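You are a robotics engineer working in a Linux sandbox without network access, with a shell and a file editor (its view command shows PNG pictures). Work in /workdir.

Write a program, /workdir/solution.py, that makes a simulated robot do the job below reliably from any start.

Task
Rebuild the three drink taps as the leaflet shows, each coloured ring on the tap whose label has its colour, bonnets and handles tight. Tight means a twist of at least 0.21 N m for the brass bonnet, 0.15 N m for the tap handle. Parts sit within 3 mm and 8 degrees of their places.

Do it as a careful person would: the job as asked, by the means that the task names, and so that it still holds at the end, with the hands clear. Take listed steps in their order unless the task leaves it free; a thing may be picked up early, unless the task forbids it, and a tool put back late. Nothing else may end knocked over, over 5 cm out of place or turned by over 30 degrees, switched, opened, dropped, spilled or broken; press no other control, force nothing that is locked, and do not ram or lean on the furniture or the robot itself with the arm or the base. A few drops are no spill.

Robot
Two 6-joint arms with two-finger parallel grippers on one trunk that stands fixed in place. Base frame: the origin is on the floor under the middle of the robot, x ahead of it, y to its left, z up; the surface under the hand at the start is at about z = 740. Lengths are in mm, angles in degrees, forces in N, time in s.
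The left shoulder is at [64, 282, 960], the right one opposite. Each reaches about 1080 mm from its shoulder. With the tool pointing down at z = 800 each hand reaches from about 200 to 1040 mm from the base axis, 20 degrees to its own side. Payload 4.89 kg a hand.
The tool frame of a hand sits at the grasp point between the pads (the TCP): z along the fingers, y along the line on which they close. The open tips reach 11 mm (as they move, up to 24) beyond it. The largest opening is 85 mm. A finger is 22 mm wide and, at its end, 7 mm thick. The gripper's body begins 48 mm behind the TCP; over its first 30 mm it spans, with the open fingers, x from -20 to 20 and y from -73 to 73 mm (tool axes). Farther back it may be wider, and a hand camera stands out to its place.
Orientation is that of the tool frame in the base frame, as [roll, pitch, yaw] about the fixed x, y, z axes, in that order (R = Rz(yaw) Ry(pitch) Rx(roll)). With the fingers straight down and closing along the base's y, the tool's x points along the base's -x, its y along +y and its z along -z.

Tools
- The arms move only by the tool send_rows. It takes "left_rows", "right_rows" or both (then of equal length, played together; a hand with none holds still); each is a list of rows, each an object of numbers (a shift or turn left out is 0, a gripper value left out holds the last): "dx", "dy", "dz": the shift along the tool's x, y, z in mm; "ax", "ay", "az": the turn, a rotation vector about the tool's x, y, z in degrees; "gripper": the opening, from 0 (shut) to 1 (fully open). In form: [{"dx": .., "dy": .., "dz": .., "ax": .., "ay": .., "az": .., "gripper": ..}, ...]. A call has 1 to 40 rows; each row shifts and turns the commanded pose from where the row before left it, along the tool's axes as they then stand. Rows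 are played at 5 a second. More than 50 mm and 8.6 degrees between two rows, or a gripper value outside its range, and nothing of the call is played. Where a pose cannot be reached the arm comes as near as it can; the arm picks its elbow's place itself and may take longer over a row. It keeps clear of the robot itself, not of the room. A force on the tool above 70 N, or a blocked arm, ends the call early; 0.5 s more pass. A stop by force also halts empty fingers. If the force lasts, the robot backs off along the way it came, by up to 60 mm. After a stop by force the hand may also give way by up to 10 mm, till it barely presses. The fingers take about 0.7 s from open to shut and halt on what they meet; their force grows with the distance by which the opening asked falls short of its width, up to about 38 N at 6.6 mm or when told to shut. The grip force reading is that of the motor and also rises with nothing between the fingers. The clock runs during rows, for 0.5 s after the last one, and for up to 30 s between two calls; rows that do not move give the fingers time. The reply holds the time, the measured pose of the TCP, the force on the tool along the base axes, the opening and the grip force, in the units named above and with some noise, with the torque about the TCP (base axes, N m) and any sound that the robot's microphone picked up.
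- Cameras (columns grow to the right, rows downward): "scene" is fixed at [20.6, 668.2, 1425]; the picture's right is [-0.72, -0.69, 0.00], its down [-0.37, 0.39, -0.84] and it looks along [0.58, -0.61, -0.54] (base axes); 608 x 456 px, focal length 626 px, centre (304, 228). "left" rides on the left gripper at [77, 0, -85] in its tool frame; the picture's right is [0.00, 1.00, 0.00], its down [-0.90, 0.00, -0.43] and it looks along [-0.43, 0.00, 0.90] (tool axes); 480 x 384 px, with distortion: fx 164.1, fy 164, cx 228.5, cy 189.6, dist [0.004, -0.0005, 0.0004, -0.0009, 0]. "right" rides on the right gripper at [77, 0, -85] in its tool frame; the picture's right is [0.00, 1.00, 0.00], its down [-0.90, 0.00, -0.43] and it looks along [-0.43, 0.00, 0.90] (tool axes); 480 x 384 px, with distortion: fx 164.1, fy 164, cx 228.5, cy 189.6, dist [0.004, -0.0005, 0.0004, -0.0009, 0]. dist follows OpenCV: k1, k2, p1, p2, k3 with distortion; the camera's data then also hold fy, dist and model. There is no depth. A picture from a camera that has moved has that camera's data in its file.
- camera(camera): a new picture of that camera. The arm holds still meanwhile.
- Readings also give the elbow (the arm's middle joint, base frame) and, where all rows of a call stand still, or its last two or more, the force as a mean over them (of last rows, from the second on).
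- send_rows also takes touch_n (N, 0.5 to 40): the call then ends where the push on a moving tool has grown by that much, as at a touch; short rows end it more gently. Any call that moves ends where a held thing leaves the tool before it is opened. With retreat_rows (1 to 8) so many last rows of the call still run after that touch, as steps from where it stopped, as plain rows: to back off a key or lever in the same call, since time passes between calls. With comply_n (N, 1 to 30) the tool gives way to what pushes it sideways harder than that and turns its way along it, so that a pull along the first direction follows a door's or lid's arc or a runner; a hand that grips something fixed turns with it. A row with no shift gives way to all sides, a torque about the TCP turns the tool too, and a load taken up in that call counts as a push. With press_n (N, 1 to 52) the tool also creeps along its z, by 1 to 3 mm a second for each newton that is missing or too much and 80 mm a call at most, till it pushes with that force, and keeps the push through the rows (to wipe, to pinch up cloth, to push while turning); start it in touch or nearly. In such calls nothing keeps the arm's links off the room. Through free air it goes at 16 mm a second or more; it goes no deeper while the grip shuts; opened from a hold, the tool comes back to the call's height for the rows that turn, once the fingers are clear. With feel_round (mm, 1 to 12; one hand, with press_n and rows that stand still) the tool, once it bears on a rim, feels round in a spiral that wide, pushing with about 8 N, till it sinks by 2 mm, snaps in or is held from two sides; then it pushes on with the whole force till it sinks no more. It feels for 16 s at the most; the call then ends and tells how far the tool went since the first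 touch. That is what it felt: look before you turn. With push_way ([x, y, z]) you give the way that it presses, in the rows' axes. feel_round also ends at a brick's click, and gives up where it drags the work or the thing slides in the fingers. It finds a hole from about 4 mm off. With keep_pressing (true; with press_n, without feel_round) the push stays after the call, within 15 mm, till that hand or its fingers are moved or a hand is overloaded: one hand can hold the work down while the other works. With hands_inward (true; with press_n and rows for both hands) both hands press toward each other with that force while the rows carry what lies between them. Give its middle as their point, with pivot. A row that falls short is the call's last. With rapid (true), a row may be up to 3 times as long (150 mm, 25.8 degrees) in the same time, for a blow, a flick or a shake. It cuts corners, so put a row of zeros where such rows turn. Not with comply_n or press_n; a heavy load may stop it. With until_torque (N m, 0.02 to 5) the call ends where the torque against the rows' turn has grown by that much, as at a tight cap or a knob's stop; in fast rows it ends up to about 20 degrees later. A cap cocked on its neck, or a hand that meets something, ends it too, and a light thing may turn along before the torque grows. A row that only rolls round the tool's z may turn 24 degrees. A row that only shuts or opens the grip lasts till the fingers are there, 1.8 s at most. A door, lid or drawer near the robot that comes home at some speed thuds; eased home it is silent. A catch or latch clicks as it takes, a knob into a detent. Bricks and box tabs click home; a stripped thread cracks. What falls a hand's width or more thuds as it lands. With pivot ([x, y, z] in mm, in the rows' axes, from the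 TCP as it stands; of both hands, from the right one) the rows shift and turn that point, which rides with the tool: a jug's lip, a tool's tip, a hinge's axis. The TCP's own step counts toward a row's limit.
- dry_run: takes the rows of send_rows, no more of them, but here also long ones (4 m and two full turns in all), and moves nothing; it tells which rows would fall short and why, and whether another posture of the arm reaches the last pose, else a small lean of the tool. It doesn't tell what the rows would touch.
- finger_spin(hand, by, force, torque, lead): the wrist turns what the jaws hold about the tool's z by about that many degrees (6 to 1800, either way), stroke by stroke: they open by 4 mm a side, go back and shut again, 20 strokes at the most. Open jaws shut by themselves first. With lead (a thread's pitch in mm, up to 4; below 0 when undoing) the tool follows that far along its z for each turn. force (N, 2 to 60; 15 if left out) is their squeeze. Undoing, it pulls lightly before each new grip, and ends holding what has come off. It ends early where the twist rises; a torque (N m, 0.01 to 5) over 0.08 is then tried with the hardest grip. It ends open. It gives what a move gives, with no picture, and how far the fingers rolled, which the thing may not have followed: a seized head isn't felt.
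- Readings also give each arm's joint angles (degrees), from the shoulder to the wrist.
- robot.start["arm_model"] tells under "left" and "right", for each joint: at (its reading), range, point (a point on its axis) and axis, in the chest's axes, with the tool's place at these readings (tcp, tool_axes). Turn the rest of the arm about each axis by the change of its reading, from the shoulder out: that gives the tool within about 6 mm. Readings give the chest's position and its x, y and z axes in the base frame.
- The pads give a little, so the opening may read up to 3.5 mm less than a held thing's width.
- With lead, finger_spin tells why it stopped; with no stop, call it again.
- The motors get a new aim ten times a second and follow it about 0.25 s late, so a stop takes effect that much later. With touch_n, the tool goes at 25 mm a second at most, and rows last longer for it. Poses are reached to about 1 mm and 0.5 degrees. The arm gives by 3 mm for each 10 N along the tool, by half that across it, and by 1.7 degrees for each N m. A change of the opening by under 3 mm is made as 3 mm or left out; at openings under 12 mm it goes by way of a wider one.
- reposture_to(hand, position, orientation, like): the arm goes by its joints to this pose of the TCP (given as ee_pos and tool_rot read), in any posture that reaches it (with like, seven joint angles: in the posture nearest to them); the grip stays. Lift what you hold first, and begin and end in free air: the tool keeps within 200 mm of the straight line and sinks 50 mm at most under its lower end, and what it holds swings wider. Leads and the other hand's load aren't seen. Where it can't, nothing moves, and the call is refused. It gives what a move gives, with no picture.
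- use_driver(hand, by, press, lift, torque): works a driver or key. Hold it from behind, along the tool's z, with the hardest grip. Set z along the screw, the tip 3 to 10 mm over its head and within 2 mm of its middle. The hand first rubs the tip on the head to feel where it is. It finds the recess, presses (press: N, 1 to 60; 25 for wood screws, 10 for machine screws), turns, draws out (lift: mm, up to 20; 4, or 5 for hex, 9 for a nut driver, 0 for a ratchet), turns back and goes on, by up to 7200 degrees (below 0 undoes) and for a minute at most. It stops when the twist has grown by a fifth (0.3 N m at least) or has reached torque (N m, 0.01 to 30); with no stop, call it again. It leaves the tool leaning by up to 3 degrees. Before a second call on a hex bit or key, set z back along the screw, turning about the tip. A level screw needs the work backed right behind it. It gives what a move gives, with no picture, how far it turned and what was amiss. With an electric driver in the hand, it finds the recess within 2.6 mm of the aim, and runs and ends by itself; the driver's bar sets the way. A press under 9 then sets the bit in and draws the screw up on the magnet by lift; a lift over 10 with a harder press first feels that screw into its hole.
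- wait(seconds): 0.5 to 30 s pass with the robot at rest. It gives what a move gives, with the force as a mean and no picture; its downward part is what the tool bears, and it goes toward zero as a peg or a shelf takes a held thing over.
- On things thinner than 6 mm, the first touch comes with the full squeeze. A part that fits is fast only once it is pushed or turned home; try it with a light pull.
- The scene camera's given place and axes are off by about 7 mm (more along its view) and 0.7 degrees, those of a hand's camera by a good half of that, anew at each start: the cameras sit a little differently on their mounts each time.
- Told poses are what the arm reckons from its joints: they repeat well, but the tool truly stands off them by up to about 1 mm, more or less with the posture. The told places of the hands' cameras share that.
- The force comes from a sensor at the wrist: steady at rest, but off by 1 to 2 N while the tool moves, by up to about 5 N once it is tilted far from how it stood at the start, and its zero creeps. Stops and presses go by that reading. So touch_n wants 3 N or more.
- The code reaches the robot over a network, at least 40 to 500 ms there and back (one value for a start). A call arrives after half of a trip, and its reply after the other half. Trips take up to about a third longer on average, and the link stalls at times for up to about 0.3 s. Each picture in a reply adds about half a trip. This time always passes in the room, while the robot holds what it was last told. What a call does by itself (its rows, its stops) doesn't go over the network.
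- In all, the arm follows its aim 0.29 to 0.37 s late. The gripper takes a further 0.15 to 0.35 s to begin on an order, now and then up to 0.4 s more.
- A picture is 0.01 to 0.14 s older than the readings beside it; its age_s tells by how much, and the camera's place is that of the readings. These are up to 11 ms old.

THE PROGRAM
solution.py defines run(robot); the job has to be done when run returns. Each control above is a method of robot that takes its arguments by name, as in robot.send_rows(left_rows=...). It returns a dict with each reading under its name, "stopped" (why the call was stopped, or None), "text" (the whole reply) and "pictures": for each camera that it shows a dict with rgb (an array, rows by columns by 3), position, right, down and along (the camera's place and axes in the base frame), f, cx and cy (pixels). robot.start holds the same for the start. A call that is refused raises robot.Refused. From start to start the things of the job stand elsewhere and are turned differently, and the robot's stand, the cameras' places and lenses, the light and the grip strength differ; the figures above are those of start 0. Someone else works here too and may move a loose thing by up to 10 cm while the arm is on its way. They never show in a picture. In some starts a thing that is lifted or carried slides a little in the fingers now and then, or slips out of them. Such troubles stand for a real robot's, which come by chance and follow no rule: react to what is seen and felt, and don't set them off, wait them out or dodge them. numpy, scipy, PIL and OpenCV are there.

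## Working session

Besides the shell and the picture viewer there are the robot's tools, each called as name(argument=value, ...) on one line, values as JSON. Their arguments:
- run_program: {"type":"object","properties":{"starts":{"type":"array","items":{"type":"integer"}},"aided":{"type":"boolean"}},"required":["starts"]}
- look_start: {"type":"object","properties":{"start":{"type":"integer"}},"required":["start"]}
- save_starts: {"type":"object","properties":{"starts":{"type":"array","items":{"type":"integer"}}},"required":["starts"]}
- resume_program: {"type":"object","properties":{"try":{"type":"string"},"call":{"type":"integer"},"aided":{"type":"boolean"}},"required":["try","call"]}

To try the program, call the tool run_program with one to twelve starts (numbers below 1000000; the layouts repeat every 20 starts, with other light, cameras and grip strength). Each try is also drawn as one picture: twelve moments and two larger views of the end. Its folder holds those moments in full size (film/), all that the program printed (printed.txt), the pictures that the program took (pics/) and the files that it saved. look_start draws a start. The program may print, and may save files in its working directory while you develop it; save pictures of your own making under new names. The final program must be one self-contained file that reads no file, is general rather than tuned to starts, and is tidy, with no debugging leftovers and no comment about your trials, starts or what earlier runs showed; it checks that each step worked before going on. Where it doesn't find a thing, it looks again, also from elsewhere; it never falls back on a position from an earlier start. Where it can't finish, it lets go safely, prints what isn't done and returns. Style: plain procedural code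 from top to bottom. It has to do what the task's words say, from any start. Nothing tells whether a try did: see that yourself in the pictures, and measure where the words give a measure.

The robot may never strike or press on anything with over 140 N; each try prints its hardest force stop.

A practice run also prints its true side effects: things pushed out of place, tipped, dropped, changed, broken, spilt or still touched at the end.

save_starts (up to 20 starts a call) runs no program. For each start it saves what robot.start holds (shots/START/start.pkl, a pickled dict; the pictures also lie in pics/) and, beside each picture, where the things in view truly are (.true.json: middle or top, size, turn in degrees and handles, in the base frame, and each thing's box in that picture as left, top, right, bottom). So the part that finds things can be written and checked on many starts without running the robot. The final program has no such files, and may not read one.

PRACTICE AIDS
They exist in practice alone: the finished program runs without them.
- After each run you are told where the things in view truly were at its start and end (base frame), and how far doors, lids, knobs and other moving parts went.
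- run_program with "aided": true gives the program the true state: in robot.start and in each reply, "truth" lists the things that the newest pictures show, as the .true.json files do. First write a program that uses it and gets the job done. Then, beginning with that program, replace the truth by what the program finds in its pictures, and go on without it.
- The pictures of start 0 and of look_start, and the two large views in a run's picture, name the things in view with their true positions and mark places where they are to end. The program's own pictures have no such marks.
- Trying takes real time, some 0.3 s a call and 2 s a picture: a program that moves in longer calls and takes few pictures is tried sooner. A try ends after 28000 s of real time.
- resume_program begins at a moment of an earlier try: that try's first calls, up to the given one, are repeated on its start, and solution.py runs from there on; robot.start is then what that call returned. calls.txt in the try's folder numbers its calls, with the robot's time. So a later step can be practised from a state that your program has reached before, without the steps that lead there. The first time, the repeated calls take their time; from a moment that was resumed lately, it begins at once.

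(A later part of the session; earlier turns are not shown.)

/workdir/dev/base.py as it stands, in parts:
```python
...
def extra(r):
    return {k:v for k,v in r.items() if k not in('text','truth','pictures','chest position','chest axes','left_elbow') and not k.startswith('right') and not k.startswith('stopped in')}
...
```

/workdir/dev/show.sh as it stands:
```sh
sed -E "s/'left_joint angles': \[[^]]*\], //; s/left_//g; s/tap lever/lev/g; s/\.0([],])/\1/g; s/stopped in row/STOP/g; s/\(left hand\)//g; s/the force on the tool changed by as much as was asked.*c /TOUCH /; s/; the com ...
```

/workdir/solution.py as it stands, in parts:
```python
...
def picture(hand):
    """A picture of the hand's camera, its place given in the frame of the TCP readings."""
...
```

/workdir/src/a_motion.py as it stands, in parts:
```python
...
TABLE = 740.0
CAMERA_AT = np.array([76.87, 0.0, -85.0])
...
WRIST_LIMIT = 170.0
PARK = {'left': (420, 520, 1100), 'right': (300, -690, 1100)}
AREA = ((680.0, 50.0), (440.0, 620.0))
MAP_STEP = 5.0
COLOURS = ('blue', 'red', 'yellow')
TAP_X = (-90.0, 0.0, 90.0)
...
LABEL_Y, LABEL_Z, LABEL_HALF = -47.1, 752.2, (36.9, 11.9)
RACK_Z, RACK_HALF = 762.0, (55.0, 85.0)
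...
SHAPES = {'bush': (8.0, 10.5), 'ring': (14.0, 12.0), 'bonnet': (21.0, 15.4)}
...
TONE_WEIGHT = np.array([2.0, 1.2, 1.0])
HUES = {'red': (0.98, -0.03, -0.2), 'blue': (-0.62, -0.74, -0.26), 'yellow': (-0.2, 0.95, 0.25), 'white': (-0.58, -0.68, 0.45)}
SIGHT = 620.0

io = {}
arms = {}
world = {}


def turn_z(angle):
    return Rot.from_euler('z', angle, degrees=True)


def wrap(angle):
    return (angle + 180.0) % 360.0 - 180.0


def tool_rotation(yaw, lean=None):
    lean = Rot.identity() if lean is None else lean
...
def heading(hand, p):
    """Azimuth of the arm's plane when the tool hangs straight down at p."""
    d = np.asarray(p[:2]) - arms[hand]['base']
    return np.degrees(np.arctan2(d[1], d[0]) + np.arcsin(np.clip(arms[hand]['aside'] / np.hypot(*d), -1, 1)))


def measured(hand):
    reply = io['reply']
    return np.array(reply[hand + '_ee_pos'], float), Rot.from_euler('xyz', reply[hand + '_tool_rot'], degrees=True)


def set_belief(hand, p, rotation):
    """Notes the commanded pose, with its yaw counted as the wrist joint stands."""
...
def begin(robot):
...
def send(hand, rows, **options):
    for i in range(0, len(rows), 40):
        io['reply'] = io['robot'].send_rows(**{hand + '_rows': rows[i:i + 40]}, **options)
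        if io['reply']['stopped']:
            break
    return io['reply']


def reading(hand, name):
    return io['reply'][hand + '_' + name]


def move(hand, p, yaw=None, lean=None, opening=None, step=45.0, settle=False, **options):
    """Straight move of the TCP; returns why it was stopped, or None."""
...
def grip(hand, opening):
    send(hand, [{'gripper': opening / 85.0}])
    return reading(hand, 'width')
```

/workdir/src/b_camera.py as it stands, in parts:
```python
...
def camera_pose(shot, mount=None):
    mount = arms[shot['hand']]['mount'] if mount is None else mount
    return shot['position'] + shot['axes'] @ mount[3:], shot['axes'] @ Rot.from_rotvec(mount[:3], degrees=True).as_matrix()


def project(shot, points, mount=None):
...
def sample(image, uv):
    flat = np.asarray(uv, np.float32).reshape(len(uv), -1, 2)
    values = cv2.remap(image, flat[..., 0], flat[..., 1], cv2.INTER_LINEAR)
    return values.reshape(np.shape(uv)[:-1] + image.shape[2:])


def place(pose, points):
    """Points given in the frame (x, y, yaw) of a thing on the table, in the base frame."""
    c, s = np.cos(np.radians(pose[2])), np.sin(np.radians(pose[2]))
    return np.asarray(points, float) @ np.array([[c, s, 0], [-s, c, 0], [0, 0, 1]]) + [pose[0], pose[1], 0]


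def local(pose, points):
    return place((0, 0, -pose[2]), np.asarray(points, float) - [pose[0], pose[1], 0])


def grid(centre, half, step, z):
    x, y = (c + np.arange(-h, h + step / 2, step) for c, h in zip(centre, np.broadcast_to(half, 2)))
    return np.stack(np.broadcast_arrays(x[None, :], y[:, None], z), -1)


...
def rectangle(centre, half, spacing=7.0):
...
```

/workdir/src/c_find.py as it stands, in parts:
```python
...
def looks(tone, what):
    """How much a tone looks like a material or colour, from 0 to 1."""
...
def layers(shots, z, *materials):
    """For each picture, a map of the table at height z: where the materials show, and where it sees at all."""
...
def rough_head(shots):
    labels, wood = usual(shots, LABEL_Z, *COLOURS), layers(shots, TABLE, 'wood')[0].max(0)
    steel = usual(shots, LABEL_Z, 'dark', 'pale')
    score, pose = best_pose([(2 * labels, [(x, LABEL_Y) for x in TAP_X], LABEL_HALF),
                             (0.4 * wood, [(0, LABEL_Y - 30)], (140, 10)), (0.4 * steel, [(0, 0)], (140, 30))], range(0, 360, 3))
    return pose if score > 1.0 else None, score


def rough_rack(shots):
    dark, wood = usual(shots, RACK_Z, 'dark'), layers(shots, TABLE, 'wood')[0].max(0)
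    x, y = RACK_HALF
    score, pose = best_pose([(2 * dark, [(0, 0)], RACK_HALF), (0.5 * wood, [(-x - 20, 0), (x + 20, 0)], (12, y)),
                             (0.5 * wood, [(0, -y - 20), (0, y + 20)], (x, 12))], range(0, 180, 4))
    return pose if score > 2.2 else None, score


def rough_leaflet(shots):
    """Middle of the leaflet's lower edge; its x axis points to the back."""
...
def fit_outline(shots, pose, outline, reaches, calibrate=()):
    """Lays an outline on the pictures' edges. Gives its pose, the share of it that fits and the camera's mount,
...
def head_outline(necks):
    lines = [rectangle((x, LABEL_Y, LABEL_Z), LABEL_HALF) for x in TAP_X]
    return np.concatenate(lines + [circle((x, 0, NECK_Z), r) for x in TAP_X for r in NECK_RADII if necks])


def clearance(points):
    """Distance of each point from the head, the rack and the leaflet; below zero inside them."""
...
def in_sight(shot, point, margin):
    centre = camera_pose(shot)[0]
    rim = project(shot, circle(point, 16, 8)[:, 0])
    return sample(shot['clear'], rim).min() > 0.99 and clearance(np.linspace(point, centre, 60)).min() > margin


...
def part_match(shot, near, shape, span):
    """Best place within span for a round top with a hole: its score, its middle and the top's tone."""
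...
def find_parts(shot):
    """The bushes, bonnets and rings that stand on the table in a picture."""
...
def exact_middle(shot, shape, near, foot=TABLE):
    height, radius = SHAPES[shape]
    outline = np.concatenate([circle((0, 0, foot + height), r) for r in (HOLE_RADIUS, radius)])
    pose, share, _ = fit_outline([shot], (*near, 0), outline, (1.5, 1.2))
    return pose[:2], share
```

```bash
cd /workdir && for r in 009 010; do echo "## $r"; sh dev/show.sh runs/${r}_start0/printed.txt 250 | head -48; done
```

```text
## 009
0 [-179.8, 0.5, 140.9] [0.07, -0.01, 0.02] [-0.21, -0.28, 0] 30.8 None []
1 [-179.8, 0.5, 139.4] [0.02, 0.04, 0.03] [0.06, -0.44, -0.1] 30.8 None []
2 [-179.8, 0.6, 137.9] [-0.02, 0.05, 0.03] [-0.07, -0.39, 0.19] 30.8 None []
3 [-179.8, 0.6, 136.3] [-0.07, 0.02, 0.02] [-0.06, -0.15, 0.34] 30.8 None []
4 [-179.8, 0.6, 134.8] [-0.05, 0.01, 0.04] [-0.15, 0.02, 0.16] 30.8 None []
TRUTH c 6 [(tap head, [653, 102, 796], -86, 0, [740, 852]), (lev, [627, 191, 861], -86, 2, [829, 892]), (brass bonnet, [627, 191, 854], -158, 0, [844, 865])]
5 [-179.7, 0.6, 133.3] [-0.01, 0.01, 0.04] [-0.23, -0.16, 0.01] 30.8 None []
6 [-179.8, 0.6, 131.7] [0.01, 0.01, -0.03] [0.18, 0.1, -0.02] 30.8 None []
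7 [-179.8, 0.6, 130.3] [-0.09, 0.06, 0.05] [-0.14, 0.02, 0.2] 30.8 None []
8 [-179.8, 0.6, 129.2] [-0.14, 0.13, 0.08] [-0.15, 0.11, 0.4] 30.8 None []
9 [-179.8, 0.6, 127.5] [-0.08, 0.09, 0.12] [-0.03, -0.13, 0.04] 30.8 None []
TRUTH c 12 [(tap head, [653, 102, 796], -86, 0, [740, 852]), (lev, [627, 191, 860], -86, 2, [829, 892]), (brass bonnet, [627, 191, 854], -165, 0, [844, 865])]
10 [-179.9, 0.6, 126.1] [0, 0.02, 0.14] [0.1, -0.45, 0.04] 30.4 None []
11 [-179.9, 0.6, 124.4] [0.02, 0.01, 0.07] [-0.03, -0.12, 0.01] 30.4 None []
12 [-179.9, 0.6, 123] [-0.07, 0.06, 0.02] [-0.14, -0.22, 0.01] 30.4 None []
13 [-179.9, 0.6, 121.7] [0.14, -0.14, 0.09] [-0.22, -0.06, 0.15] 30.0 None []
14 [-179.9, 0.5, 120.4] [-0.04, 0, 0.25] [-0.19, 0.02, 0.05] 30.0 None []
TRUTH c 18 [(tap head, [653, 102, 796], -86, 0, [740, 852]), (lev, [627, 192, 860], -86, 2, [829, 892]), (brass bonnet, [627, 191, 854], -167, 0, [844, 865])]
15 [-179.9, 0.5, 118.9] [-0.1, 0.13, 0.33] [-0.07, -0.18, 0.05] 30.0 None []
16 [-179.9, 0.5, 117.3] [-0.05, -0.15, 0.33] [-0.14, -0.34, 0.19] 30.0 None []
17 [-180, 0.5, 115.8] [0.03, 0.14, 0.35] [-0.33, -0.43, 0.28] 30.0 None []
18 [-179.9, 0.5, 114.3] [0.04, 0.21, 0.33] [-0.54, -0.29, 0.24] 30.0 None []
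19 [-179.9, 0.5, 112.9] [0.07, 0.11, 0.36] [-0.43, -0.09, 0.28] 30.0 None []
TRUTH c 24 [(tap head, [653, 102, 796], -86, 0, [740, 852]), (lev, [627, 192, 860], -87, 2, [829, 892]), (brass bonnet, [627, 191, 854], -172, 0, [844, 865])]
20 [-179.9, 0.4, 111.6] [0.05, 0.02, 0.47] [-0.38, -0.25, 0.32] 30.0 None []
TRUTH c 26 [(tap head, [653, 102, 796], -86, 0, [740, 852]), (lev, [627, 191, 860], -87, 2, [829, 892]), (brass bonnet, [627, 191, 854], -172, 0, [844, 865])]
left grip 50 [627.3, 191.3, 867.9] 50.4 0.1 [-0.2, 0, -0.1] None 301.7
TRUTH open 28 [(tap head, [653, 102, 796], -86, 0, [740, 852]), (lev, [627, 192, 860], -87, 2, [829, 892]), (brass bonnet, [627, 191, 854], -172, 0, [844, 865])]
left go [627.3 191.3 917.9] -> [627.3, 191.3, 918.4] [-180, 0.5, 111] [-0.2, 0.1, -0.4] 50.4  302.9
TRUTH up 30 [(tap head, [653, 102, 796], -86, 0, [740, 852]), (lev, [627, 192, 860], -87, 2, [829, 892]), (brass bonnet, [627, 191, 854], -172, 0, [844, 865])]
left go [ 627.3  191.3 1000. ] -> [627.4, 191.3, 1000.1] [-180, 0.5, 111] [-0.1, -0.1, -0.6] 50.4  304.1
left go [ 441  145 1000] -> [440.6, 147.5, 999.8] [179.8, 0.2, 179.3] [0.1, 0, -0.2] 45.1  306.6
left go [441 145 820] -> [441.4, 146.2, 819.4] [-180, 0.2, 179.2] [0, 0, 0.7] 45.1  308.1
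left go [441 145 766] -> [441.7, 145.1, 765.7] [-180, 0.3, 179.2] [-0.1, -0.2, 0.5] 45.1  309.3
left grip 0 [441.8, 145.1, 765.8] 24.0 37.6 [-0.1, -0.1, 0.6] None 310.9
left go [ 441  145 1000] -> [439.7, 145.2, 999.8] [-180, 0.3, 179.2] [0.1, 0, -0.2] 24.0  312.9
left go [ 627.3  192.5 1020. ] -> [627.3, 190.1, 1020.5] [-179.8, 0.3, -176.9] [-0.4, -0.3, -0.4] 24.0  314.7
left go [627.3 192.5 938. ] -> [628.1, 191.4, 937.8] [-179.8, 0.4, -176.9] [0, 0.1, 0.4] 24.0  315.7
left go [627.3 192.5 923. ] -> [627.5, 192.2, 923.5] [-179.8, 0.4, -176.9] [0, -0.1, 0.4] 24.0  316.6
TRUTH hover 44 [(tap head, [653, 102, 796], -86, 0, [740, 852]), (lev, [627, 192, 860], -87, 2, [829, 892]), (brass bonnet, [627, 191, 854], -172, 0, [844, 865])]
left go [627.3 192.5 870. ] -> [627.3, 192.1, 890.4] [-179.9, 0.3, -176.9] [0, -0.5, 1.3] 24.0 STOP 19 : the force on the tool changed by as much as was asked; the  321.1
TRUTH touch 46 [(tap head, [653, 102, 796], -86, 0, [740, 852]), (lev, [627, 191, 860], -87, 1, [829, 892]), (brass bonnet, [627, 191, 854], -172, 0, [844, 865])]
left grip 40 [627.3, 192.1, 890.4] 39.6 0.0 [-0.2, -0.2, 0.3] None 322.5
TRUTH open 48 [(tap head, [653, 102, 796], -86, 0, [740, 852]), (lev, [627, 191, 860], -87, 1, [829, 892]), (brass bonnet, [627, 191, 854], -172, 0, [844, 865])]
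left go [627.3 192.5 940.4] -> [627.4, 192.1, 940.2] [-179.8, 0.3, -176.9] [0.2, -0.2, -0.7] 39.6  323.7
TRUTH up 50 [(tap head, [653, 102, 796], -86, 0, [740, 852]), (lev, [627, 191, 860], -87, 1, [829, 892]), (brass bonnet, [627, 191, 854], -172, 0, [844, 865])]
left go [ 627.3  192.5 1000. ] -> [627.3, 192.2, 999.6] [-179.8, 0.4, -176.9] [0, -0.1, -0.8] 39.6  324.9
left go [ 575  389 1000] -> [578.4, 389, 999.6] [-179.6, -0.1, -81.8] [0, -0.5, 0.1] 49.6  328.0
## 010
send_rows {press_n: 6, feel_round: 3} {stopped: STOP 5 : it sank and bears again, or is held from two sides, time_s: 348.9, ee_pos: [627.9, 189.7, 966.8], tool_rot: [179.8, 0.3, -176.6], contact_force: [-0.2, -0.2, 0.7], mean force: [-0.03, -0.65, 4.
TRUTH felt 2 [(tap head, [653, 102, 796], -86, 0, [740, 852]), (lev, [627, 191, 860], -86, 1, [829, 892]), (brass bonnet, [627, 191, 854], -172, 0, [844, 865]), (tap handle, [628, 190, 929], 5, 1, [883, 976])]
send_rows {press_n: 4, until_torque: 0.1} {stopped: None, time_s: 351.5, ee_pos: [626.8, 190.9, 966.4], tool_rot: [-179.2, -0.3, 43.3], contact_force: [-3.6, 1.7, 4.8], moment: [0.36, 0.41, 0.03], width: 28.3, finger_force: 37.4, "turn": [40, -300]}
TRUTH man 4 [(tap head, [653, 102, 796], -86, 0, [740, 852]), (lev, [627, 191, 860], -87, 1, [829, 892]), (brass bonnet, [627, 191, 854], -172, 0, [844, 865]), (tap handle, [626, 190, 929], -135, 1, [883, 975])]
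TRUTH open 6 [(tap head, [653, 102, 796], -86, 0, [740, 852]), (lev, [627, 191, 860], -88, 1, [829, 892]), (brass bonnet, [627, 191, 854], -172, 0, [844, 865]), (tap handle, [626, 190, 929], -136, 1, [883, 975])]
send_rows {press_n: 4, until_torque: 0.1} {stopped: None, time_s: 361.4, ee_pos: [627.6, 190.8, 964], tool_rot: [-179.6, -0.4, 43.5], contact_force: [-2.2, 1.4, 4.7], moment: [0.19, 0.39, 0.04], width: 28.1, finger_force: 38.2, "turn": [40, -300]}
TRUTH man 9 [(tap head, [653, 102, 796], -86, 0, [740, 852]), (lev, [627, 191, 860], -89, 2, [828, 892]), (brass bonnet, [627, 191, 854], -172, 0, [844, 865]), (tap handle, [626, 189, 928], -55, 2, [881, 974])]
TRUTH open 11 [(tap head, [653, 102, 796], -86, 0, [740, 852]), (lev, [627, 191, 860], -89, 1, [829, 892]), (brass bonnet, [627, 191, 854], -172, 0, [844, 865]), (tap handle, [626, 190, 928], -55, 1, [882, 974])]
send_rows {press_n: 4, until_torque: 0.1} {stopped: None, time_s: 371.3, ee_pos: [627.9, 190.4, 961.5], tool_rot: [-179.4, -0.3, 43.1], contact_force: [-1.7, 2.3, 2.5], moment: [0.24, 0.17, 0.03], width: 28.3, finger_force: 37.7, "turn": [40, -300]}
TRUTH man 14 [(tap head, [653, 102, 796], -86, 0, [740, 852]), (lev, [627, 191, 860], -90, 2, [828, 892]), (brass bonnet, [627, 191, 854], -172, 0, [844, 865]), (tap handle, [626, 189, 927], 24, 2, [880, 973])]
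TRUTH open 16 [(tap head, [653, 102, 796], -86, 0, [740, 852]), (lev, [627, 191, 860], -90, 1, [829, 892]), (brass bonnet, [627, 191, 854], -172, 0, [844, 865]), (tap handle, [626, 190, 927], 25, 1, [881, 973])]
send_rows {press_n: 4, until_torque: 0.1} {stopped: None, time_s: 381.4, ee_pos: [627.4, 190.2, 959.4], tool_rot: [-179.4, -0.2, 43.5], contact_force: [-2.3, 0.8, 3.4], moment: [0.2, 0.22, 0.02], width: 28.1, finger_force: 37.7, "turn": [40, -300]}
TRUTH man 19 [(tap head, [653, 102, 796], -86, 0, [740, 852]), (lev, [627, 190, 860], -91, 2, [828, 892]), (brass bonnet, [627, 191, 854], -172, 0, [844, 865]), (tap handle, [626, 189, 926], 105, 2, [879, 973])]
TRUTH open 21 [(tap head, [653, 102, 796], -86, 0, [740, 852]), (lev, [627, 191, 860], -90, 1, [829, 892]), (brass bonnet, [627, 191, 854], -172, 0, [844, 865]), (tap handle, [626, 190, 926], 105, 1, [880, 972])]
send_rows {press_n: 4, until_torque: 0.1} {stopped: None, time_s: 392.3, ee_pos: [627.5, 190.1, 957.1], tool_rot: [-179.4, -0.4, 43.3], contact_force: [-1.7, 1.7, 2.5], moment: [0.1, 0.28, 0.04], width: 28.3, finger_force: 38.1, "turn": [40, -300]}
TRUTH man 24 [(tap head, [653, 102, 796], -86, 0, [740, 852]), (lev, [627, 190, 860], -91, 2, [828, 892]), (brass bonnet, [627, 191, 854], -172, 0, [844, 865]), (tap handle, [626, 189, 925], -176, 2, [878, 972])]
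TRUTH open 26 [(tap head, [653, 102, 796], -86, 0, [740, 852]), (lev, [627, 191, 860], -91, 1, [829, 892]), (brass bonnet, [627, 191, 854], -172, 0, [844, 865]), (tap handle, [626, 190, 925], -175, 1, [879, 972])]
send_rows {press_n: 4, until_torque: 0.1} {stopped: STOP 9 : the torque grew by the amount asked, time_s: 401.3, ee_pos: [626.9, 191.1, 955.8], tool_rot: [179.6, 0.1, 172.2], contact_force: [-1.8, 0.4, 0.2], moment: [0.02, -0.09, -0.06], width: 28.3,
TRUTH man 29 [(tap head, [653, 102, 796], -86, 0, [740, 852]), (lev, [627, 191, 861], -92, 1, [829, 892]), (brass bonnet, [627, 191, 854], -172, 0, [844, 865]), (tap handle, [628, 190, 925], 34, 1, [878, 971])]
0 [179.7, 0.1, 171.1] [0.05, 0.02, 0.05] [-0.59, 0.38, -0.2] 28.3 None []
1 [179.7, 0, 169.6] [0.1, 0.04, 0.06] [-2.18, 1.91, 0.03] 28.3 None []
2 [179.7, 0, 168.1] [0.09, 0, 0.06] [-1.61, 1.4, 0.05] 28.3 None []
3 [179.7, -0.1, 166.7] [0.03, 0.02, 0.06] [-2.32, 2.64, 0.45] 28.3 None []
4 [179.8, 0, 165.3] [-0.02, -0.03, 0.06] [-1.02, 1.15, 0.21] 28.3 None []
TRUTH c 35 [(tap head, [653, 102, 796], -86, 0, [740, 852]), (lev, [627, 191, 861], -92, 1, [829, 892]), (brass bonnet, [627, 191, 854], -172, 0, [844, 865]), (tap handle, [628, 190, 925], 27, 1, [878, 971])]
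5 [179.7, -0.1, 163.8] [0.04, 0, 0.05] [-2.8, 2.45, 0.48] 28.3 None []
6 [179.8, -0.1, 162.4] [0, 0, 0.1] [-2.61, 2.94, 0.27] 28.3 None []
7 [179.8, -0.1, 160.6] [0.01, -0.03, 0.07] [-3.04, 2.79, 0.68] 28.3 None []
8 [179.8, -0.1, 159.1] [0.05, -0.02, 0.1] [-2.93, 2.61, 0.56] 28.3 None []
9 [179.8, -0.2, 157.8] [0.02, -0.01, 0.08] [-2.66, 2.75, 0.37] 28.3 None []
TRUTH c 41 [(tap head, [653, 102, 796], -86, 0, [740, 852]), (lev, [627, 191, 861], -93, 1, [829, 892]), (brass bonnet, [627, 191, 854], -172, 0, [844, 865]), (tap handle, [628, 190, 925], 19, 1, [878, 971])]
10 [179.8, -0.2, 156.4] [0.04, -0.01, 0.07] [-2.9, 2.62, 0.41] 28.3 None []
11 [179.8, -0.2, 155] [0.01, -0.03, 0.08] [-2.94, 2.66, 0.19] 28.3 None []
12 [179.9, -0.2, 153.2] [0.06, 0.04, 0.09] [-2.47, 2.78, 0.28] 28.3 None []
13 [179.9, -0.2, 151.8] [0.02, 0.07, 0.07] [-2.42, 2.81, 0.33] 28.3 None []
14 [179.9, -0.2, 150.4] [0.02, 0.01, 0.08] [-2.79, 2.77, 0.29] 28.3 None []
TRUTH c 47 [(tap head, [653, 102, 796], -86, 0, [740, 852]), (lev, [627, 191, 861], -93, 1, [829, 892]), (brass bonnet, [627, 191, 854], -172, 0, [844, 865]), (tap handle, [628, 190, 925], 12, 1, [878, 971])]
15 [179.9, -0.2, 148.9] [0.01, 0.02, 0.1] [-2.69, 2.84, 0.25] 28.3 None []
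16 [179.8, -0.2, 147.3] [-0.14, 0.11, 0.11] [-2.83, 2.94, 0.44] 28.3 None []
17 [179.9, -0.2, 146] [-0.03, 0.03, 0.1] [-2.65, 3.08, 0.23] 28.3 None []
18 [179.9, -0.2, 144.3] [-0.01, 0.02, 0.09] [-2.7, 2.96, 0.3] 28.3 None []
19 [179.9, -0.2, 142.7] [0, 0.06, 0.09] [-2.3, 2.99, 0.17] 28.3 None []
TRUTH c 53 [(tap head, [653, 102, 796], -86, 0, [740, 852]), (lev, [627, 191, 861], -93, 0, [829, 892]), (brass bonnet, [627, 191, 854], -172, 0, [844, 865]), (tap handle, [628, 190, 925], 4, 0, [878, 971])]
TRUTH c 54 [(tap head, [653, 102, 796], -86, 0, [740, 852]), (lev, [627, 191, 861], -93, 0, [829, 892]), (brass bonnet, [627, 191, 854], -172, 0, [844, 865]), (tap handle, [628, 190, 925], 4, 0, [878, 971])]
left grip 50 [626.4, 192.2, 955.4] 50.4 0.1 [-0.1, -0.3, -0.3] None 429.3
TRUTH open 56 [(tap head, [653, 102, 796], -86, 0, [740, 852]), (lev, [627, 191, 861], -93, 0, [829, 892]), (brass bonnet, [627, 191, 854], -172, 0, [844, 865]), (tap handle, [627, 191, 925], 4, 0, [879, 971])]
left go [ 626.5  192.3 1005.5] -> [626.8, 190.7, 1006.2] [179.7, -0.3, 142.7] [0.1, -0.1, -0.7] 50.4  430.4
TRUTH up 58 [(tap head, [653, 102, 796], -86, 0, [740, 852]), (lev, [627, 191, 861], -93, 0, [829, 892]), (brass bonnet, [627, 191, 854], -172, 0, [844, 865]), (tap handle, [627, 191, 925], 4, 0, [879, 971])]
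```

```bash
cd /workdir && python - <<'EOF'
s=open('src/c_find.py').read()
s=s.replace("else None, score\n","else None\n")
s+='''

def rack_outline(shot, pose):
    """The rack's outline against the table: of each side the lower edge where the camera sees that side."""
    outline = rectangle((0, 0, RACK_Z), RACK_HALF, 5.0)
    eye = local(pose, camera_pose(shot)[0])
    outward = outline[:, 1, [1, 0]] * np.sign(outline[:, 0, :2])
    outline[((eye[:2] - outline[:, 0, :2]) * outward).sum(1) > 0, 0, 2] = TABLE
    return outline


def unmasked(shot):
    """The picture for a look between the fingers."""
    return dict(shot, clear=np.ones_like(shot['clear']))


def note_parts(shot):
    """Brings the list of loose parts up to date with a picture."""
    seen = [part for part in find_parts(shot) if part['at'][1] < PARTS_LEFT_LIMIT]
    eye = camera_pose(shot)[0]
    for old in world['parts']:
        spot = np.r_[old['at'], TABLE + 14]
        same = [part for part in seen if np.hypot(*(part['at'] - old['at'])) < 15]
        if same:
            votes = dict(old['votes'])
            votes[same[0]['kind']] = votes.get(same[0]['kind'], 0) + same[0]['score']
            same[0].update(old if old['range'] < same[0]['range'] - 100 else {}, votes=votes, kind=max(votes, key=votes.get))
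        elif np.linalg.norm(spot - eye) > min(old['range'] + 50, 450) or not in_sight(shot, spot, 12):
            seen.append(old)
    for part in seen:
        part.setdefault('votes', {part['kind']: part['score']})
    world['parts'] = seen
'''
open('src/c_find.py','w').write(s)
s=open('src/a_motion.py').read()
s=s.replace('''SIGHT = 620.0
''','''SIGHT = 620.0
PARTS_LEFT_LIMIT = 500.0
REACH = 860.0
VIEWS = {'left': ((520, 320, 0), (760, 320, 0), (780, 60, 0), (690, -140, -25), (490, -250, -20), (520, 30, 0)),
         'right': ((520, -330, 0), (760, -330, 0), (800, -100, 15))}
VIEW_Z = 1030.0
RACK_Y = (-60.0, 0.0, 60.0)
RACK_X = {'lever': 30.0, 'handle': -30.0}
# For each kind: its width in the jaws, the opening for it, and the TCP's height when taking it, when carrying it,
# over the tap and when it has gone down as far as it goes without turning.
HOLD = {'lever': dict(width=7.9, opening=30, take=812, carry=975, hover=925, seat=895),
        'bush': dict(width=20.8, opening=40, take=765, carry=945, hover=924, seat=877.5),
        'bonnet': dict(width=30.4, opening=47, take=766, carry=945, hover=924, seat=876.4),
        'ring': dict(width=24.0, opening=42, take=766, carry=945, hover=925, seat=890.4),
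        'handle': dict(width=28.3, opening=48, take=848, carry=1070, hover=985, seat=967)}
''')
open('src/a_motion.py','w').write(s)
EOF
cat > src/d_look.py <<'EOF'


def tap_at(index):
    return place(world['head'], (TAP_X[index], 0, 0))[:2]


def wrist_yaw(hand, xy, *yaws):
    """Of equally good yaws the one that the wrist reaches with the least turning."""
    middle = heading(hand, xy)
    return min((middle + wrap(yaw - middle) for yaw in yaws),
               key=lambda yaw: (abs(yaw - middle) > WRIST_LIMIT, abs(yaw - arms[hand]['yaw'])))


def travel(hand, xy, z, yaw, height=0.0, opening=None):
    """Up to a safe height, across, and down to z. False if the held thing was lost on the way."""
    here = arms[hand]['p']
    height = max(height, world['safe'])
    legs = [((*here[:2], height), None, None)] if here[2] < height - 2 else []
    legs += [((*xy, max(height, z)), yaw, opening)] + ([((*xy, z), None, None)] if z < height else [])
    for i, (p, leg_yaw, leg_opening) in enumerate(legs):
        stopped = move(hand, p, leg_yaw, opening=leg_opening, settle=i == len(legs) - 1)
        if stopped:
            log('travel stopped', stopped, measured(hand)[0])  #D
        if stopped and 'left the' in stopped:
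            return False
        if stopped:
            raise RuntimeError('the %s arm was stopped on its way (%s)' % (hand, stopped))
    return True


def park(hand):
    travel(hand, PARK[hand][:2], PARK[hand][2], -70 if hand == 'right' else 0, VIEW_Z)


def look(hand, xy, z, yaw):
    """A picture with the TCP as near to xy as the arm reaches."""
    out = np.array(xy, float) - arms[hand]['base']
    xy = arms[hand]['base'] + out * min(1, REACH / np.hypot(*out))
    z = max(z, world['safe']) if clearance(np.r_[xy, z - 24]) < 60 else z
    travel(hand, xy, z, wrist_yaw(hand, xy, yaw), min(z, VIEW_Z))
    return picture(hand)


def survey():
    """Finds the head, the rack, the leaflet and the loose parts, and calibrates the left camera on the head."""
    park('right')
    shots = []
    for shift in (0, -60, 40):
        shots += [look('left', (x + shift, y + shift / 2), VIEW_Z, yaw + shift / 2) for x, y, yaw in VIEWS['left']]
        found = dict(head=rough_head(shots), rack=rough_rack(shots), leaflet=rough_leaflet(shots))
        world.update({name: pose for name, pose in found.items() if pose is not None})
        log('rough', found)  #D
        if 'head' in world and 'rack' in world and calibrate():
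            break
    else:
        raise RuntimeError('the tap head and the rack were not both found')
    for shot in shots:
        note_parts(shot)
    world['table'] = layers(shots, TABLE, 'wood')[0].max(0)
    darkness = [sum(sample(shot['tone'], project(shot, place(world['rack'], [(x, y, 835) for y in RACK_Y])))[:, 2].mean()
                    for shot in shots if in_sight(shot, np.r_[world['rack'][:2], 870], 0)) for x in RACK_X.values()]
    world['rack'][2] += 180 if darkness[0] < darkness[1] else 0
    log('parts', darkness, world['rack'], [(p['kind'], p['at'].round()) for p in world['parts']])  #D


def calibrate():
    """Fits the head's pose and the camera's mount to views from all sides, and reads the labels' colours."""
    arm, head = arms['left'], world['head']
    middle = heading('left', head)
    yaws = sorted(middle + wrap(head[2] + 90 * k - middle) for k in range(4))
    high = [look('left', tap_at(1), 960, yaw) for yaw in yaws]
    low = []
    for index, k in ((2, 3), (0, 3), (0, 2), (2, 1), (1, 0), (0, 1)):
        travel('left', tap_at(index), 925, yaws[k], opening=85)
        low.append(picture('left'))
    arm['mount'] = np.zeros(6)
    head, share, arm['mount'] = fit_outline(high, head, head_outline(False), (8, 6, 5, 4, 3), range(3, 6))
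    head, share, arm['mount'] = fit_outline(high + low, head, head_outline(True), (3, 3, 2, 1.5, 1.5), range(6))
    log('calibrated', head, share, arm['mount'])  #D
    if share < 0.55:
        arm['mount'] = np.zeros(6)
        return False
    world['head'] = head
    cover = {}
    for (index, x), colour, shot in itertools.product(enumerate(TAP_X), COLOURS, high):
        uv = project(shot, place(head, grid((x, LABEL_Y), LABEL_HALF, 2, LABEL_Z)))
        cover[index, colour] = cover.get((index, colour), 0) + (looks(sample(shot['tone'], uv), colour) * sample(shot['clear'], uv)).mean()
    world['labels'] = max(itertools.permutations(COLOURS), key=lambda order: sum(cover[pair] for pair in enumerate(order)))
    log(world['labels'])  #D
    return True


def head_in_place(shot, index, slack):
    """Checks the head against a picture taken over a tap and follows a shift larger than slack."""
    pose, share, _ = fit_outline([shot], world['head'], head_outline(False), (4, 2, 1.5))
    shift = np.hypot(*(place(pose, (TAP_X[index], 0, 0))[:2] - tap_at(index)))
    log('head', index, round(share, 2), place(pose, (TAP_X[index], 0, 0))[:2] - tap_at(index))  #D
    if share > 0.45 and shift > slack:
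        world['head'] = pose
    return share > 0.45


def find_head_again(height):
    for spread in (0, 90):
        head = world['head']
        shots = [look('left', head[:2] + spread * turn_z(yaw).apply((1, 0, 0))[:2], max(height, 1000), yaw)
                 for yaw in head[2] + np.array([30, 90, 150])]
        pose = rough_head(shots)
        if pose is not None:
            pose, share, _ = fit_outline(shots, pose, head_outline(False), (5, 4, 3, 2, 1.5))
            log('head again', pose, share)  #D
            if share > 0.45:
                world['head'] = pose
                return
    raise RuntimeError('the tap head was not found again')


def find_rack():
    """Measures the rack from right above it."""
    for yaw in world['rack'][2] + np.array([180, 180, 120, 240, 90]):
        before = world['rack']
        shot = look('left', before[:2] + CAMERA_AT[0] * turn_z(yaw).apply((1, 0, 0))[:2], 960, yaw)
        pose, share, _ = fit_outline([shot], before, rack_outline(shot, before), (4, 3, 2, 1.5))
        if share < 0.55:
            pose = rough_rack([shot])
            if pose is None:
                continue
            pose[2] = before[2] + wrap(2 * (pose[2] - before[2])) / 2
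            pose, share, _ = fit_outline([shot], pose, rack_outline(shot, pose), (5, 3, 2, 1.5))
        log('rack', pose, round(share, 2))  #D
        world['rack'] = pose
        if share > 0.5 and np.hypot(*(pose - before)[:2]) < 25:
            return
    raise RuntimeError('the rack was not found again')
EOF
cat > src/e_pick.py <<'EOF'


def shape_of(kind):
    return kind.split()[-1]


def holding(hand, kind):
    return abs(reading(hand, 'width') - HOLD[shape_of(kind)]['width']) < 1.8


def hand_points(opening):
    """Points on the gripper and its camera, in the frame of a level hand with z up."""
    half = opening / 2
    levels = ((-22, 11, half + 8), (0, 11, half + 11), (20, 13, half + 24), (48, 20, half + 42), (78, 20, half + 42), (78, 33, 22))
    points = [(i * x, j * y, z) for z, x, y in levels for i in (-1, 0, 1) for j in (-1, 1)]
    return np.array(points + [(-x, y, z) for x in (57, 85, 112) for y in (-22, 22) for z in (74, 110)], float)


def grasp_yaw(hand, xy, hold, others):
    """The yaw at which the hand has the most room round a part."""
    middle = heading(hand, xy)

    def merit(yaw):
        points = place((*xy, yaw), hand_points(hold['opening'])) + [0, 0, hold['take']]
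        low = points[points[:, 2] < TABLE + 30, :2]
        gaps = [np.linalg.norm(low - other['at'], axis=1).min() - 16 for other in others]
        return min(clearance(points).min(), 15, *gaps) - 0.01 * abs(yaw - arms[hand]['yaw'])

    return max(middle + np.arange(-160, 161, 5), key=merit)


def forget(part):
    world['parts'] = [other for other in world['parts'] if other is not part]


def take_part(hand, part):
    """Takes a loose part off the table. False if it is not there, or not in the jaws afterwards."""
    shape = shape_of(part['kind'])
    hold = HOLD[shape]
    forget(part)
    yaw = grasp_yaw(hand, part['at'], hold, world['parts'])
    travel(hand, part['at'], 802, yaw, opening=hold['opening'])
    shot = unmasked(picture(hand))
    score, middle, top = part_match(shot, (*part['at'], TABLE), shape, 9)
    xy, share = exact_middle(shot, shape, part_match(shot, (*middle[:2], TABLE), shape, 1.5)[1][:2])
    colour = max(COLOURS, key=lambda name: np.dot(top[:2] * TONE_WEIGHT[:2], HUES[name][:2]))
    log('take', hand, part['kind'], part['at'], xy - part['at'], round(yaw), round(score, 2), round(share, 2), colour)  #D
    if score < 0.35 or share < 0.35 or (shape == 'ring' and colour not in part['kind']):
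        return False
    move(hand, (*xy, 786), settle=True)
    if move(hand, (*xy, hold['take']), step=5, touch_n=6):
        log('take touched', measured(hand)[0])  #D
        if measured(hand)[0][2] > hold['take'] + 3:
            return False
    grip(hand, 0)
    world['taken'] = measured(hand)[0][2]
    log('gripped', reading(hand, 'width'), measured(hand)[0] - [*xy, 0])  #D
    if not holding(hand, shape):
        grip(hand, hold['opening'])
        return False
    picture(hand)  #D
    return True


def look_around(hand, xy):
    for yaw in arms[hand]['yaw'] + np.array([0, 150]):
        note_parts(look(hand, xy, 980, yaw))


def search(kind):
    """Looks over the whole table until a part of this kind shows."""
    for hand, turn in (('left', 0), ('right', 0), ('left', 130), ('left', -130)):
        park('right' if hand == 'left' else 'left')
        for x, y, yaw in VIEWS[hand]:
            note_parts(look(hand, (x - abs(turn), y), VIEW_Z, yaw + turn))
            if any(part['kind'] == kind for part in world['parts']):
                return park('right')
    raise RuntimeError('no %s was found' % kind)


def calibrate_right(part):
    """Sets the right camera's mount from views of one part from opposite sides."""
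    shape, arm = shape_of(part['kind']), arms['right']
    shots = [unmasked(look('right', part['at'], 910, heading('right', part['at']) + turn)) for turn in (-90, 90)]
    matches = [part_match(shot, (*part['at'], TABLE), shape, 14) for shot in shots]
    if min(score for score, _, _ in matches) < 0.35:
        return
    pixels = [project(shot, middle) for shot, (_, middle, _) in zip(shots, matches)]
    fit = least_squares(lambda v: np.concatenate([project(shot, (*v[:2], matches[0][1][2]), np.r_[0, 0, 0, v[2:], 0]) - uv
                                                  for shot, uv in zip(shots, pixels)]), np.r_[part['at'], 0, 0])
    arm['mount'][3:5] = fit.x[2:]
    log('right mount', fit.x, part['at'])  #D


def free_spot(near):
    """A clear piece of table that both arms reach."""
    spots = grid(*AREA, MAP_STEP, TABLE + 5)
    good = (cv2.blur(world['table'], (21, 21)) > 0.93) & (clearance(spots) > 75)
    for arm in arms.values():
        good &= np.linalg.norm(spots[..., :2] - arm['base'], axis=2) < REACH - 50
    for part in world['parts']:
        good &= np.linalg.norm(spots[..., :2] - part['at'], axis=2) > 65
    if not good.any():
        raise RuntimeError('there is no free spot on the table')
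    return min(spots[good][:, :2], key=lambda spot: np.hypot(*(spot - near)))


def set_down(hand, kind, spot):
    hold = HOLD[shape_of(kind)]
    if travel(hand, spot, hold['take'] + 25, grasp_yaw(hand, spot, hold, world['parts'])) and holding(hand, kind):
        move(hand, (*spot, hold['take'] - 2), step=4, touch_n=4)
        grip(hand, hold['opening'])
        world['parts'].append(dict(kind=kind, at=spot, range=400, votes={kind: 1}))
        return True
    return False


def hand_over(part):
    """The right hand brings a part within the left hand's reach."""
    park('left')
    if not arms['right']['mount'].any():
        calibrate_right(part)
    if not take_part('right', part):
        look_around('right', part['at'])
    elif not set_down('right', part['kind'], free_spot(part['at'])):
        look_around('right', arms['right']['p'][:2])
    park('right')


def fetch_part(kind):
    for _ in range(8):
        if not any(part['kind'] == kind for part in world['parts']):
            search(kind)
        part = min((part for part in world['parts'] if part['kind'] == kind),
                   key=lambda part: np.hypot(*(part['at'] - arms['left']['base'])))
        if np.hypot(*(part['at'] - arms['left']['base'])) > REACH:
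            hand_over(part)
        elif take_part('left', part):
            return
        else:
            look_around('left', part['at'])
    raise RuntimeError('the %s could not be picked up' % kind)


def fetch_from_rack(kind):
    hold = HOLD[kind]
    for _ in range(5):
        if not world[kind]:
            break
        find_rack()
        rack = world['rack']
        xy = place(rack, (RACK_X[kind], world[kind][0], 0))[:2]
        travel('left', xy, hold['take'] + 38, wrist_yaw('left', xy, rack[2] + 180), opening=hold['opening'])
        shot = picture('left')
        pose, share, _ = fit_outline([shot], rack, rack_outline(shot, rack), (3, 2))
        log('rack near', pose - rack, round(share, 2))  #D
        if share < 0.4 or np.hypot(*(place(pose, (RACK_X[kind], world[kind][0], 0))[:2] - xy)) > 3:
            continue
        if move('left', (*xy, hold['take']), step=5, touch_n=6):
            continue
        grip('left', 0)
        log('gripped', kind, reading('left', 'width'), measured('left')[0] - [*xy, 0], reading('left', 'contact_force'))  #D
        if holding('left', kind):
            world[kind].pop(0)
            picture('left')  #D
            move('left', (*xy, hold['take'] + 30), step=8)
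            return
        grip('left', hold['opening'])
    raise RuntimeError('no %s could be taken from the rack' % kind)
EOF
cat > src/f_fit.py <<'EOF'


def height():
    return measured('left')[0][2]


def pressing(rows, force, **options):
    """Plays rows while the left hand presses down; returns why they were stopped, or None."""
    stopped = send('left', rows, press_n=force, **options)['stopped']
    p, rotation = measured('left')
    set_belief('left', p - [0, 0, 0.3 * max(reading('left', 'contact_force')[2], 0)], rotation)
    return stopped


def over_tap(kind, index):
    """Brings the held part over its tap. Returns where the TCP has to go down, or None if the part was lost."""
    shape = shape_of(kind)
    hold = HOLD[shape]
    for _ in range(3):
        head = world['head']
        yaw = wrist_yaw('left', tap_at(index), *((head[2], head[2] + 180) if shape == 'lever' else (head[2] + 90,)))
        if not travel('left', tap_at(index), hold['hover'], yaw, hold['carry']) or not holding('left', kind):
            return None
        shot = picture('left')
        if head_in_place(shot, index, 2.5 if shape == 'lever' else 0.6):
            break
        find_head_again(hold['carry'])
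    offset = np.zeros(2)
    if shape in SHAPES:
        foot = shot['tcp'][2] - (world['taken'] - TABLE)
        score, middle, _ = part_match(unmasked(shot), (*shot['tcp'][:2], foot), shape, 6)
        xy, share = exact_middle(unmasked(shot), shape, middle[:2], foot)
        across = turn_z(yaw).apply((1, 0, 0))[:2]
        log('in hand', round(score, 2), round(share, 2), turn_z(-yaw).apply([*(xy - shot['tcp'][:2]), 0])[:2])  #D
        if share > 0.3:
            offset = across * np.dot(xy - shot['tcp'][:2], across)
    return tap_at(index) - offset


def lower_home(kind, aim):
    """Lowers the held part into or over its tap, feeling for the way where it meets a rim."""
    hold = HOLD[shape_of(kind)]
    yaw = arms['left']['yaw']
    move('left', (*aim, hold['hover'] - 3), settle=True)
    for radius in (3, 4, 6, 0):
        stopped = move('left', (*aim, hold['seat'] - 5), yaw, step=3, touch_n=4)
        log('lowered', measured('left')[0] - [*aim, hold['seat']], reading('left', 'contact_force'), (stopped or '')[:40])  #D
        if not holding('left', kind):
            return False
        if height() < hold['seat'] + 3.5:
            return True
        if radius:
            before = height()
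            stopped = pressing([{}] * 5, 6, feel_round=radius)
            log('felt', radius, measured('left')[0] - [*aim, hold['seat']], reading('left', 'contact_force'), (stopped or '')[:60])  #D
            if height() < hold['seat'] + 3.5:
                return True
            if height() > before - 2:
                move('left', (*aim, before + 4), yaw, settle=True)
    return False


def twist():
    """The torque with which the part resists being tightened."""
    return reading('left', 'moment')[2]


def regrip(kind, index, z):
    """Lets go, winds the wrist back as far as it goes and takes hold again."""
    xy = tap_at(index)
    grip('left', HOLD[kind]['opening'] - 3)
    move('left', (*xy, z), heading('left', xy) + WRIST_LIMIT - 2, settle=True)
    grip('left', 0)
    return holding('left', kind)


def turn_left_over(index):
    return arms['left']['yaw'] - (heading('left', tap_at(index)) - WRIST_LIMIT + 2)


def screw_down(kind, index):
    """Turns a bonnet or a handle down its thread and tightens it."""
    low, target = (871, 0.4) if kind == 'bonnet' else (962, 0.5)
    for stroke in range(14):
        count = int(turn_left_over(index) / 22)
        stopped = count > 0 and pressing([{'az': 22.0}] * count, 3, until_torque=0.12)
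        log('stroke', count, measured('left')[0] - [*tap_at(index), 0], round(arms['left']['yaw']), twist(), reading('left', 'contact_force'), (stopped or '')[:40])  #D
        if stopped:
            curve = []
            while turn_left_over(index) > 10 and len(curve) < 50:
                send('left', [{'az': 4.0}, {}, {}])
                set_belief('left', arms['left']['p'], measured('left')[1])
                curve.append(twist())
                if curve[-1] > target or (len(curve) > 3 and max(curve) < 0.06):
                    break
            log('curve', curve)  #D
            picture('left')  #D
            if curve and (curve[-1] > target or (len(curve) == 50 and max(curve) > 0.3)):
                return True
            if turn_left_over(index) > 60:
                continue
        if not regrip(kind, index, min(height(), low)):
            return False
    return False


def let_go(kind):
    grip('left', HOLD[shape_of(kind)]['opening'])
    here = arms['left']['p']
    move('left', (*here[:2], here[2] + 30), step=15)


def mount(kind, index):
    """Fetches one part and fits it to a tap."""
    shape = shape_of(kind)
    for _ in range(4):
        log('==', kind, index)  #D
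        if shape in RACK_X:
            fetch_from_rack(kind)
        else:
            fetch_part(kind)
        aim = over_tap(kind, index)
        if aim is None:
            log('LOST', kind, measured('left')[0], reading('left', 'width'))  #D
            look_around('left', arms['left']['p'][:2])
            if shape in RACK_X:
                raise RuntimeError('a %s slipped out of the fingers' % kind)
            continue
        if not lower_home(kind, aim):
            raise RuntimeError('the %s did not go onto its tap' % kind)
        if shape in ('bonnet', 'handle') and not screw_down(kind, index):
            raise RuntimeError('the %s did not get tight' % kind)
        let_go(kind)
        if shape == 'handle':
            world['safe'] = 1010
        travel('left', tap_at(index), world['safe'], wrist_yaw('left', tap_at(index), world['head'][2] + 90))  #D
        picture('left')  #D
        return
    raise RuntimeError('the %s kept slipping out of the fingers' % kind)


def run(robot):
    begin(robot)
    world.clear()
    world.update(parts=[], safe=935, lever=list(RACK_Y), handle=list(RACK_Y))
    steps = [(shape, index) for shape in ('lever', 'bush', 'bonnet', 'ring', 'handle') for index in range(3)]
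    try:
        survey()
        while steps:
            shape, index = steps[0]
            mount(world['labels'][index] + ' ring' if shape == 'ring' else shape, index)
            steps.pop(0)
    except (RuntimeError, robot.Refused) as trouble:
        print('Stopped: %s. Not done: %s.' % (trouble, ', '.join('%s on tap %d' % (shape, index + 1) for shape, index in steps)))
        grip('left', 50)
    park('left')
EOF
cat > dev/logwrap.py <<'EOF'


import pickle
np.set_printoptions(precision=2,suppress=True,linewidth=250)
class Log:
    def __init__(s,robot):
        s.robot=robot; s.start=robot.start; s.Refused=robot.Refused; s.log=[('start',{},s.pack(robot.start))]; s.truth=robot.start.get('truth'); s.n=0; s.out=open('log.txt','w')
    def pack(s,r):
        r=dict(r); r.pop('text',None)
        if r.get('pictures'): r['pictures']={k:dict(v,rgb=cv2.imencode('.png',v['rgb'])[1]) for k,v in r['pictures'].items()}
        return r
    def __getattr__(s,n):
        f=getattr(s.robot,n)
        def g(**kw):
            r=f(**kw); s.log.append((n,kw,s.pack(r))); s.n+=1
            if r.get('truth'): s.truth=r['truth']
            for k in r:
                if ('sound' in k or 'hear' in k) and r[k]: log('SOUND',k,r[k])
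            return r
        return g
    def note(s,*a): s.log.append(('note',a,{}))
    def save(s):
        pickle.dump(s.log,open('log.pkl','wb')); s.out.close()
def log(*a):
    r=io['robot']; t=' '.join(str(x) for x in a).replace('np.float64','').replace('np.float32','').replace('array','')
    r.note(t); r.out.write(f"[{r.n}|{len(r.log)-1}|{io['reply']['time_s']:.0f}s] {t}\n"); r.out.flush()
real_run=run
def run(robot):
    robot=Log(robot)
    try: (main if 'main' in globals() else real_run)(robot)
    finally:
        log('END',{k:v for k,v in world.items() if k!='table'},arms); robot.save()
EOF
cat > build.sh <<'EOF'
# build.sh dev [extra.py] | final
cd /workdir
if [ "$1" = final ]; then cat src/[a-z]_*.py | grep -v '#D$' > solution.py
else cat src/[a-z]_*.py dev/logwrap.py $2 > solution.py; fi
python -m py_compile solution.py && wc -l solution.py
EOF
python - <<'EOF'
s=open('/workdir/src/d_look.py').read()
s=s.replace('''        if stopped:
            log('travel stopped', stopped, measured(hand)[0])  #D
''','''        if stopped: log('travel stopped', stopped, measured(hand)[0])  #D
''')
open('/workdir/src/d_look.py','w').write(s)
EOF
sh build.sh dev; python -m pyflakes solution.py 2>&1 | head; grep -h -o "stopped[^,]*left[^,]*tool[^']*" runs/00*/printed.txt | sort | uniq -c | head -5; grep -h -i -o ".\{60\}held thing.\{60\}" runs/0*/printed.txt | head -3
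```

```text
944 solution.py
python3.13: No module named pyflakes
      1 stopped in row 11 (left hand): the force on the tool changed by as much as was asked; the commanded pose now lies on the row
      1 stopped in row 13 (left hand): the force on the tool changed by as much as was asked; the  207.7
      1 stopped in row 16 (left hand): the force on the tool changed by as much as was asked; the  335.9
      1 stopped in row 16 (left hand): the force on the tool changed by as much as was asked; the commanded pose now lies on the row
      1 stopped in row 19 (left hand): the force on the tool changed by as much as was asked; the  321.1
 [-1.21, -2.51, 2.18] 0.0 stopped in row 3 (left hand): the held thing left the tool; the commanded pose is now the measured one [
```

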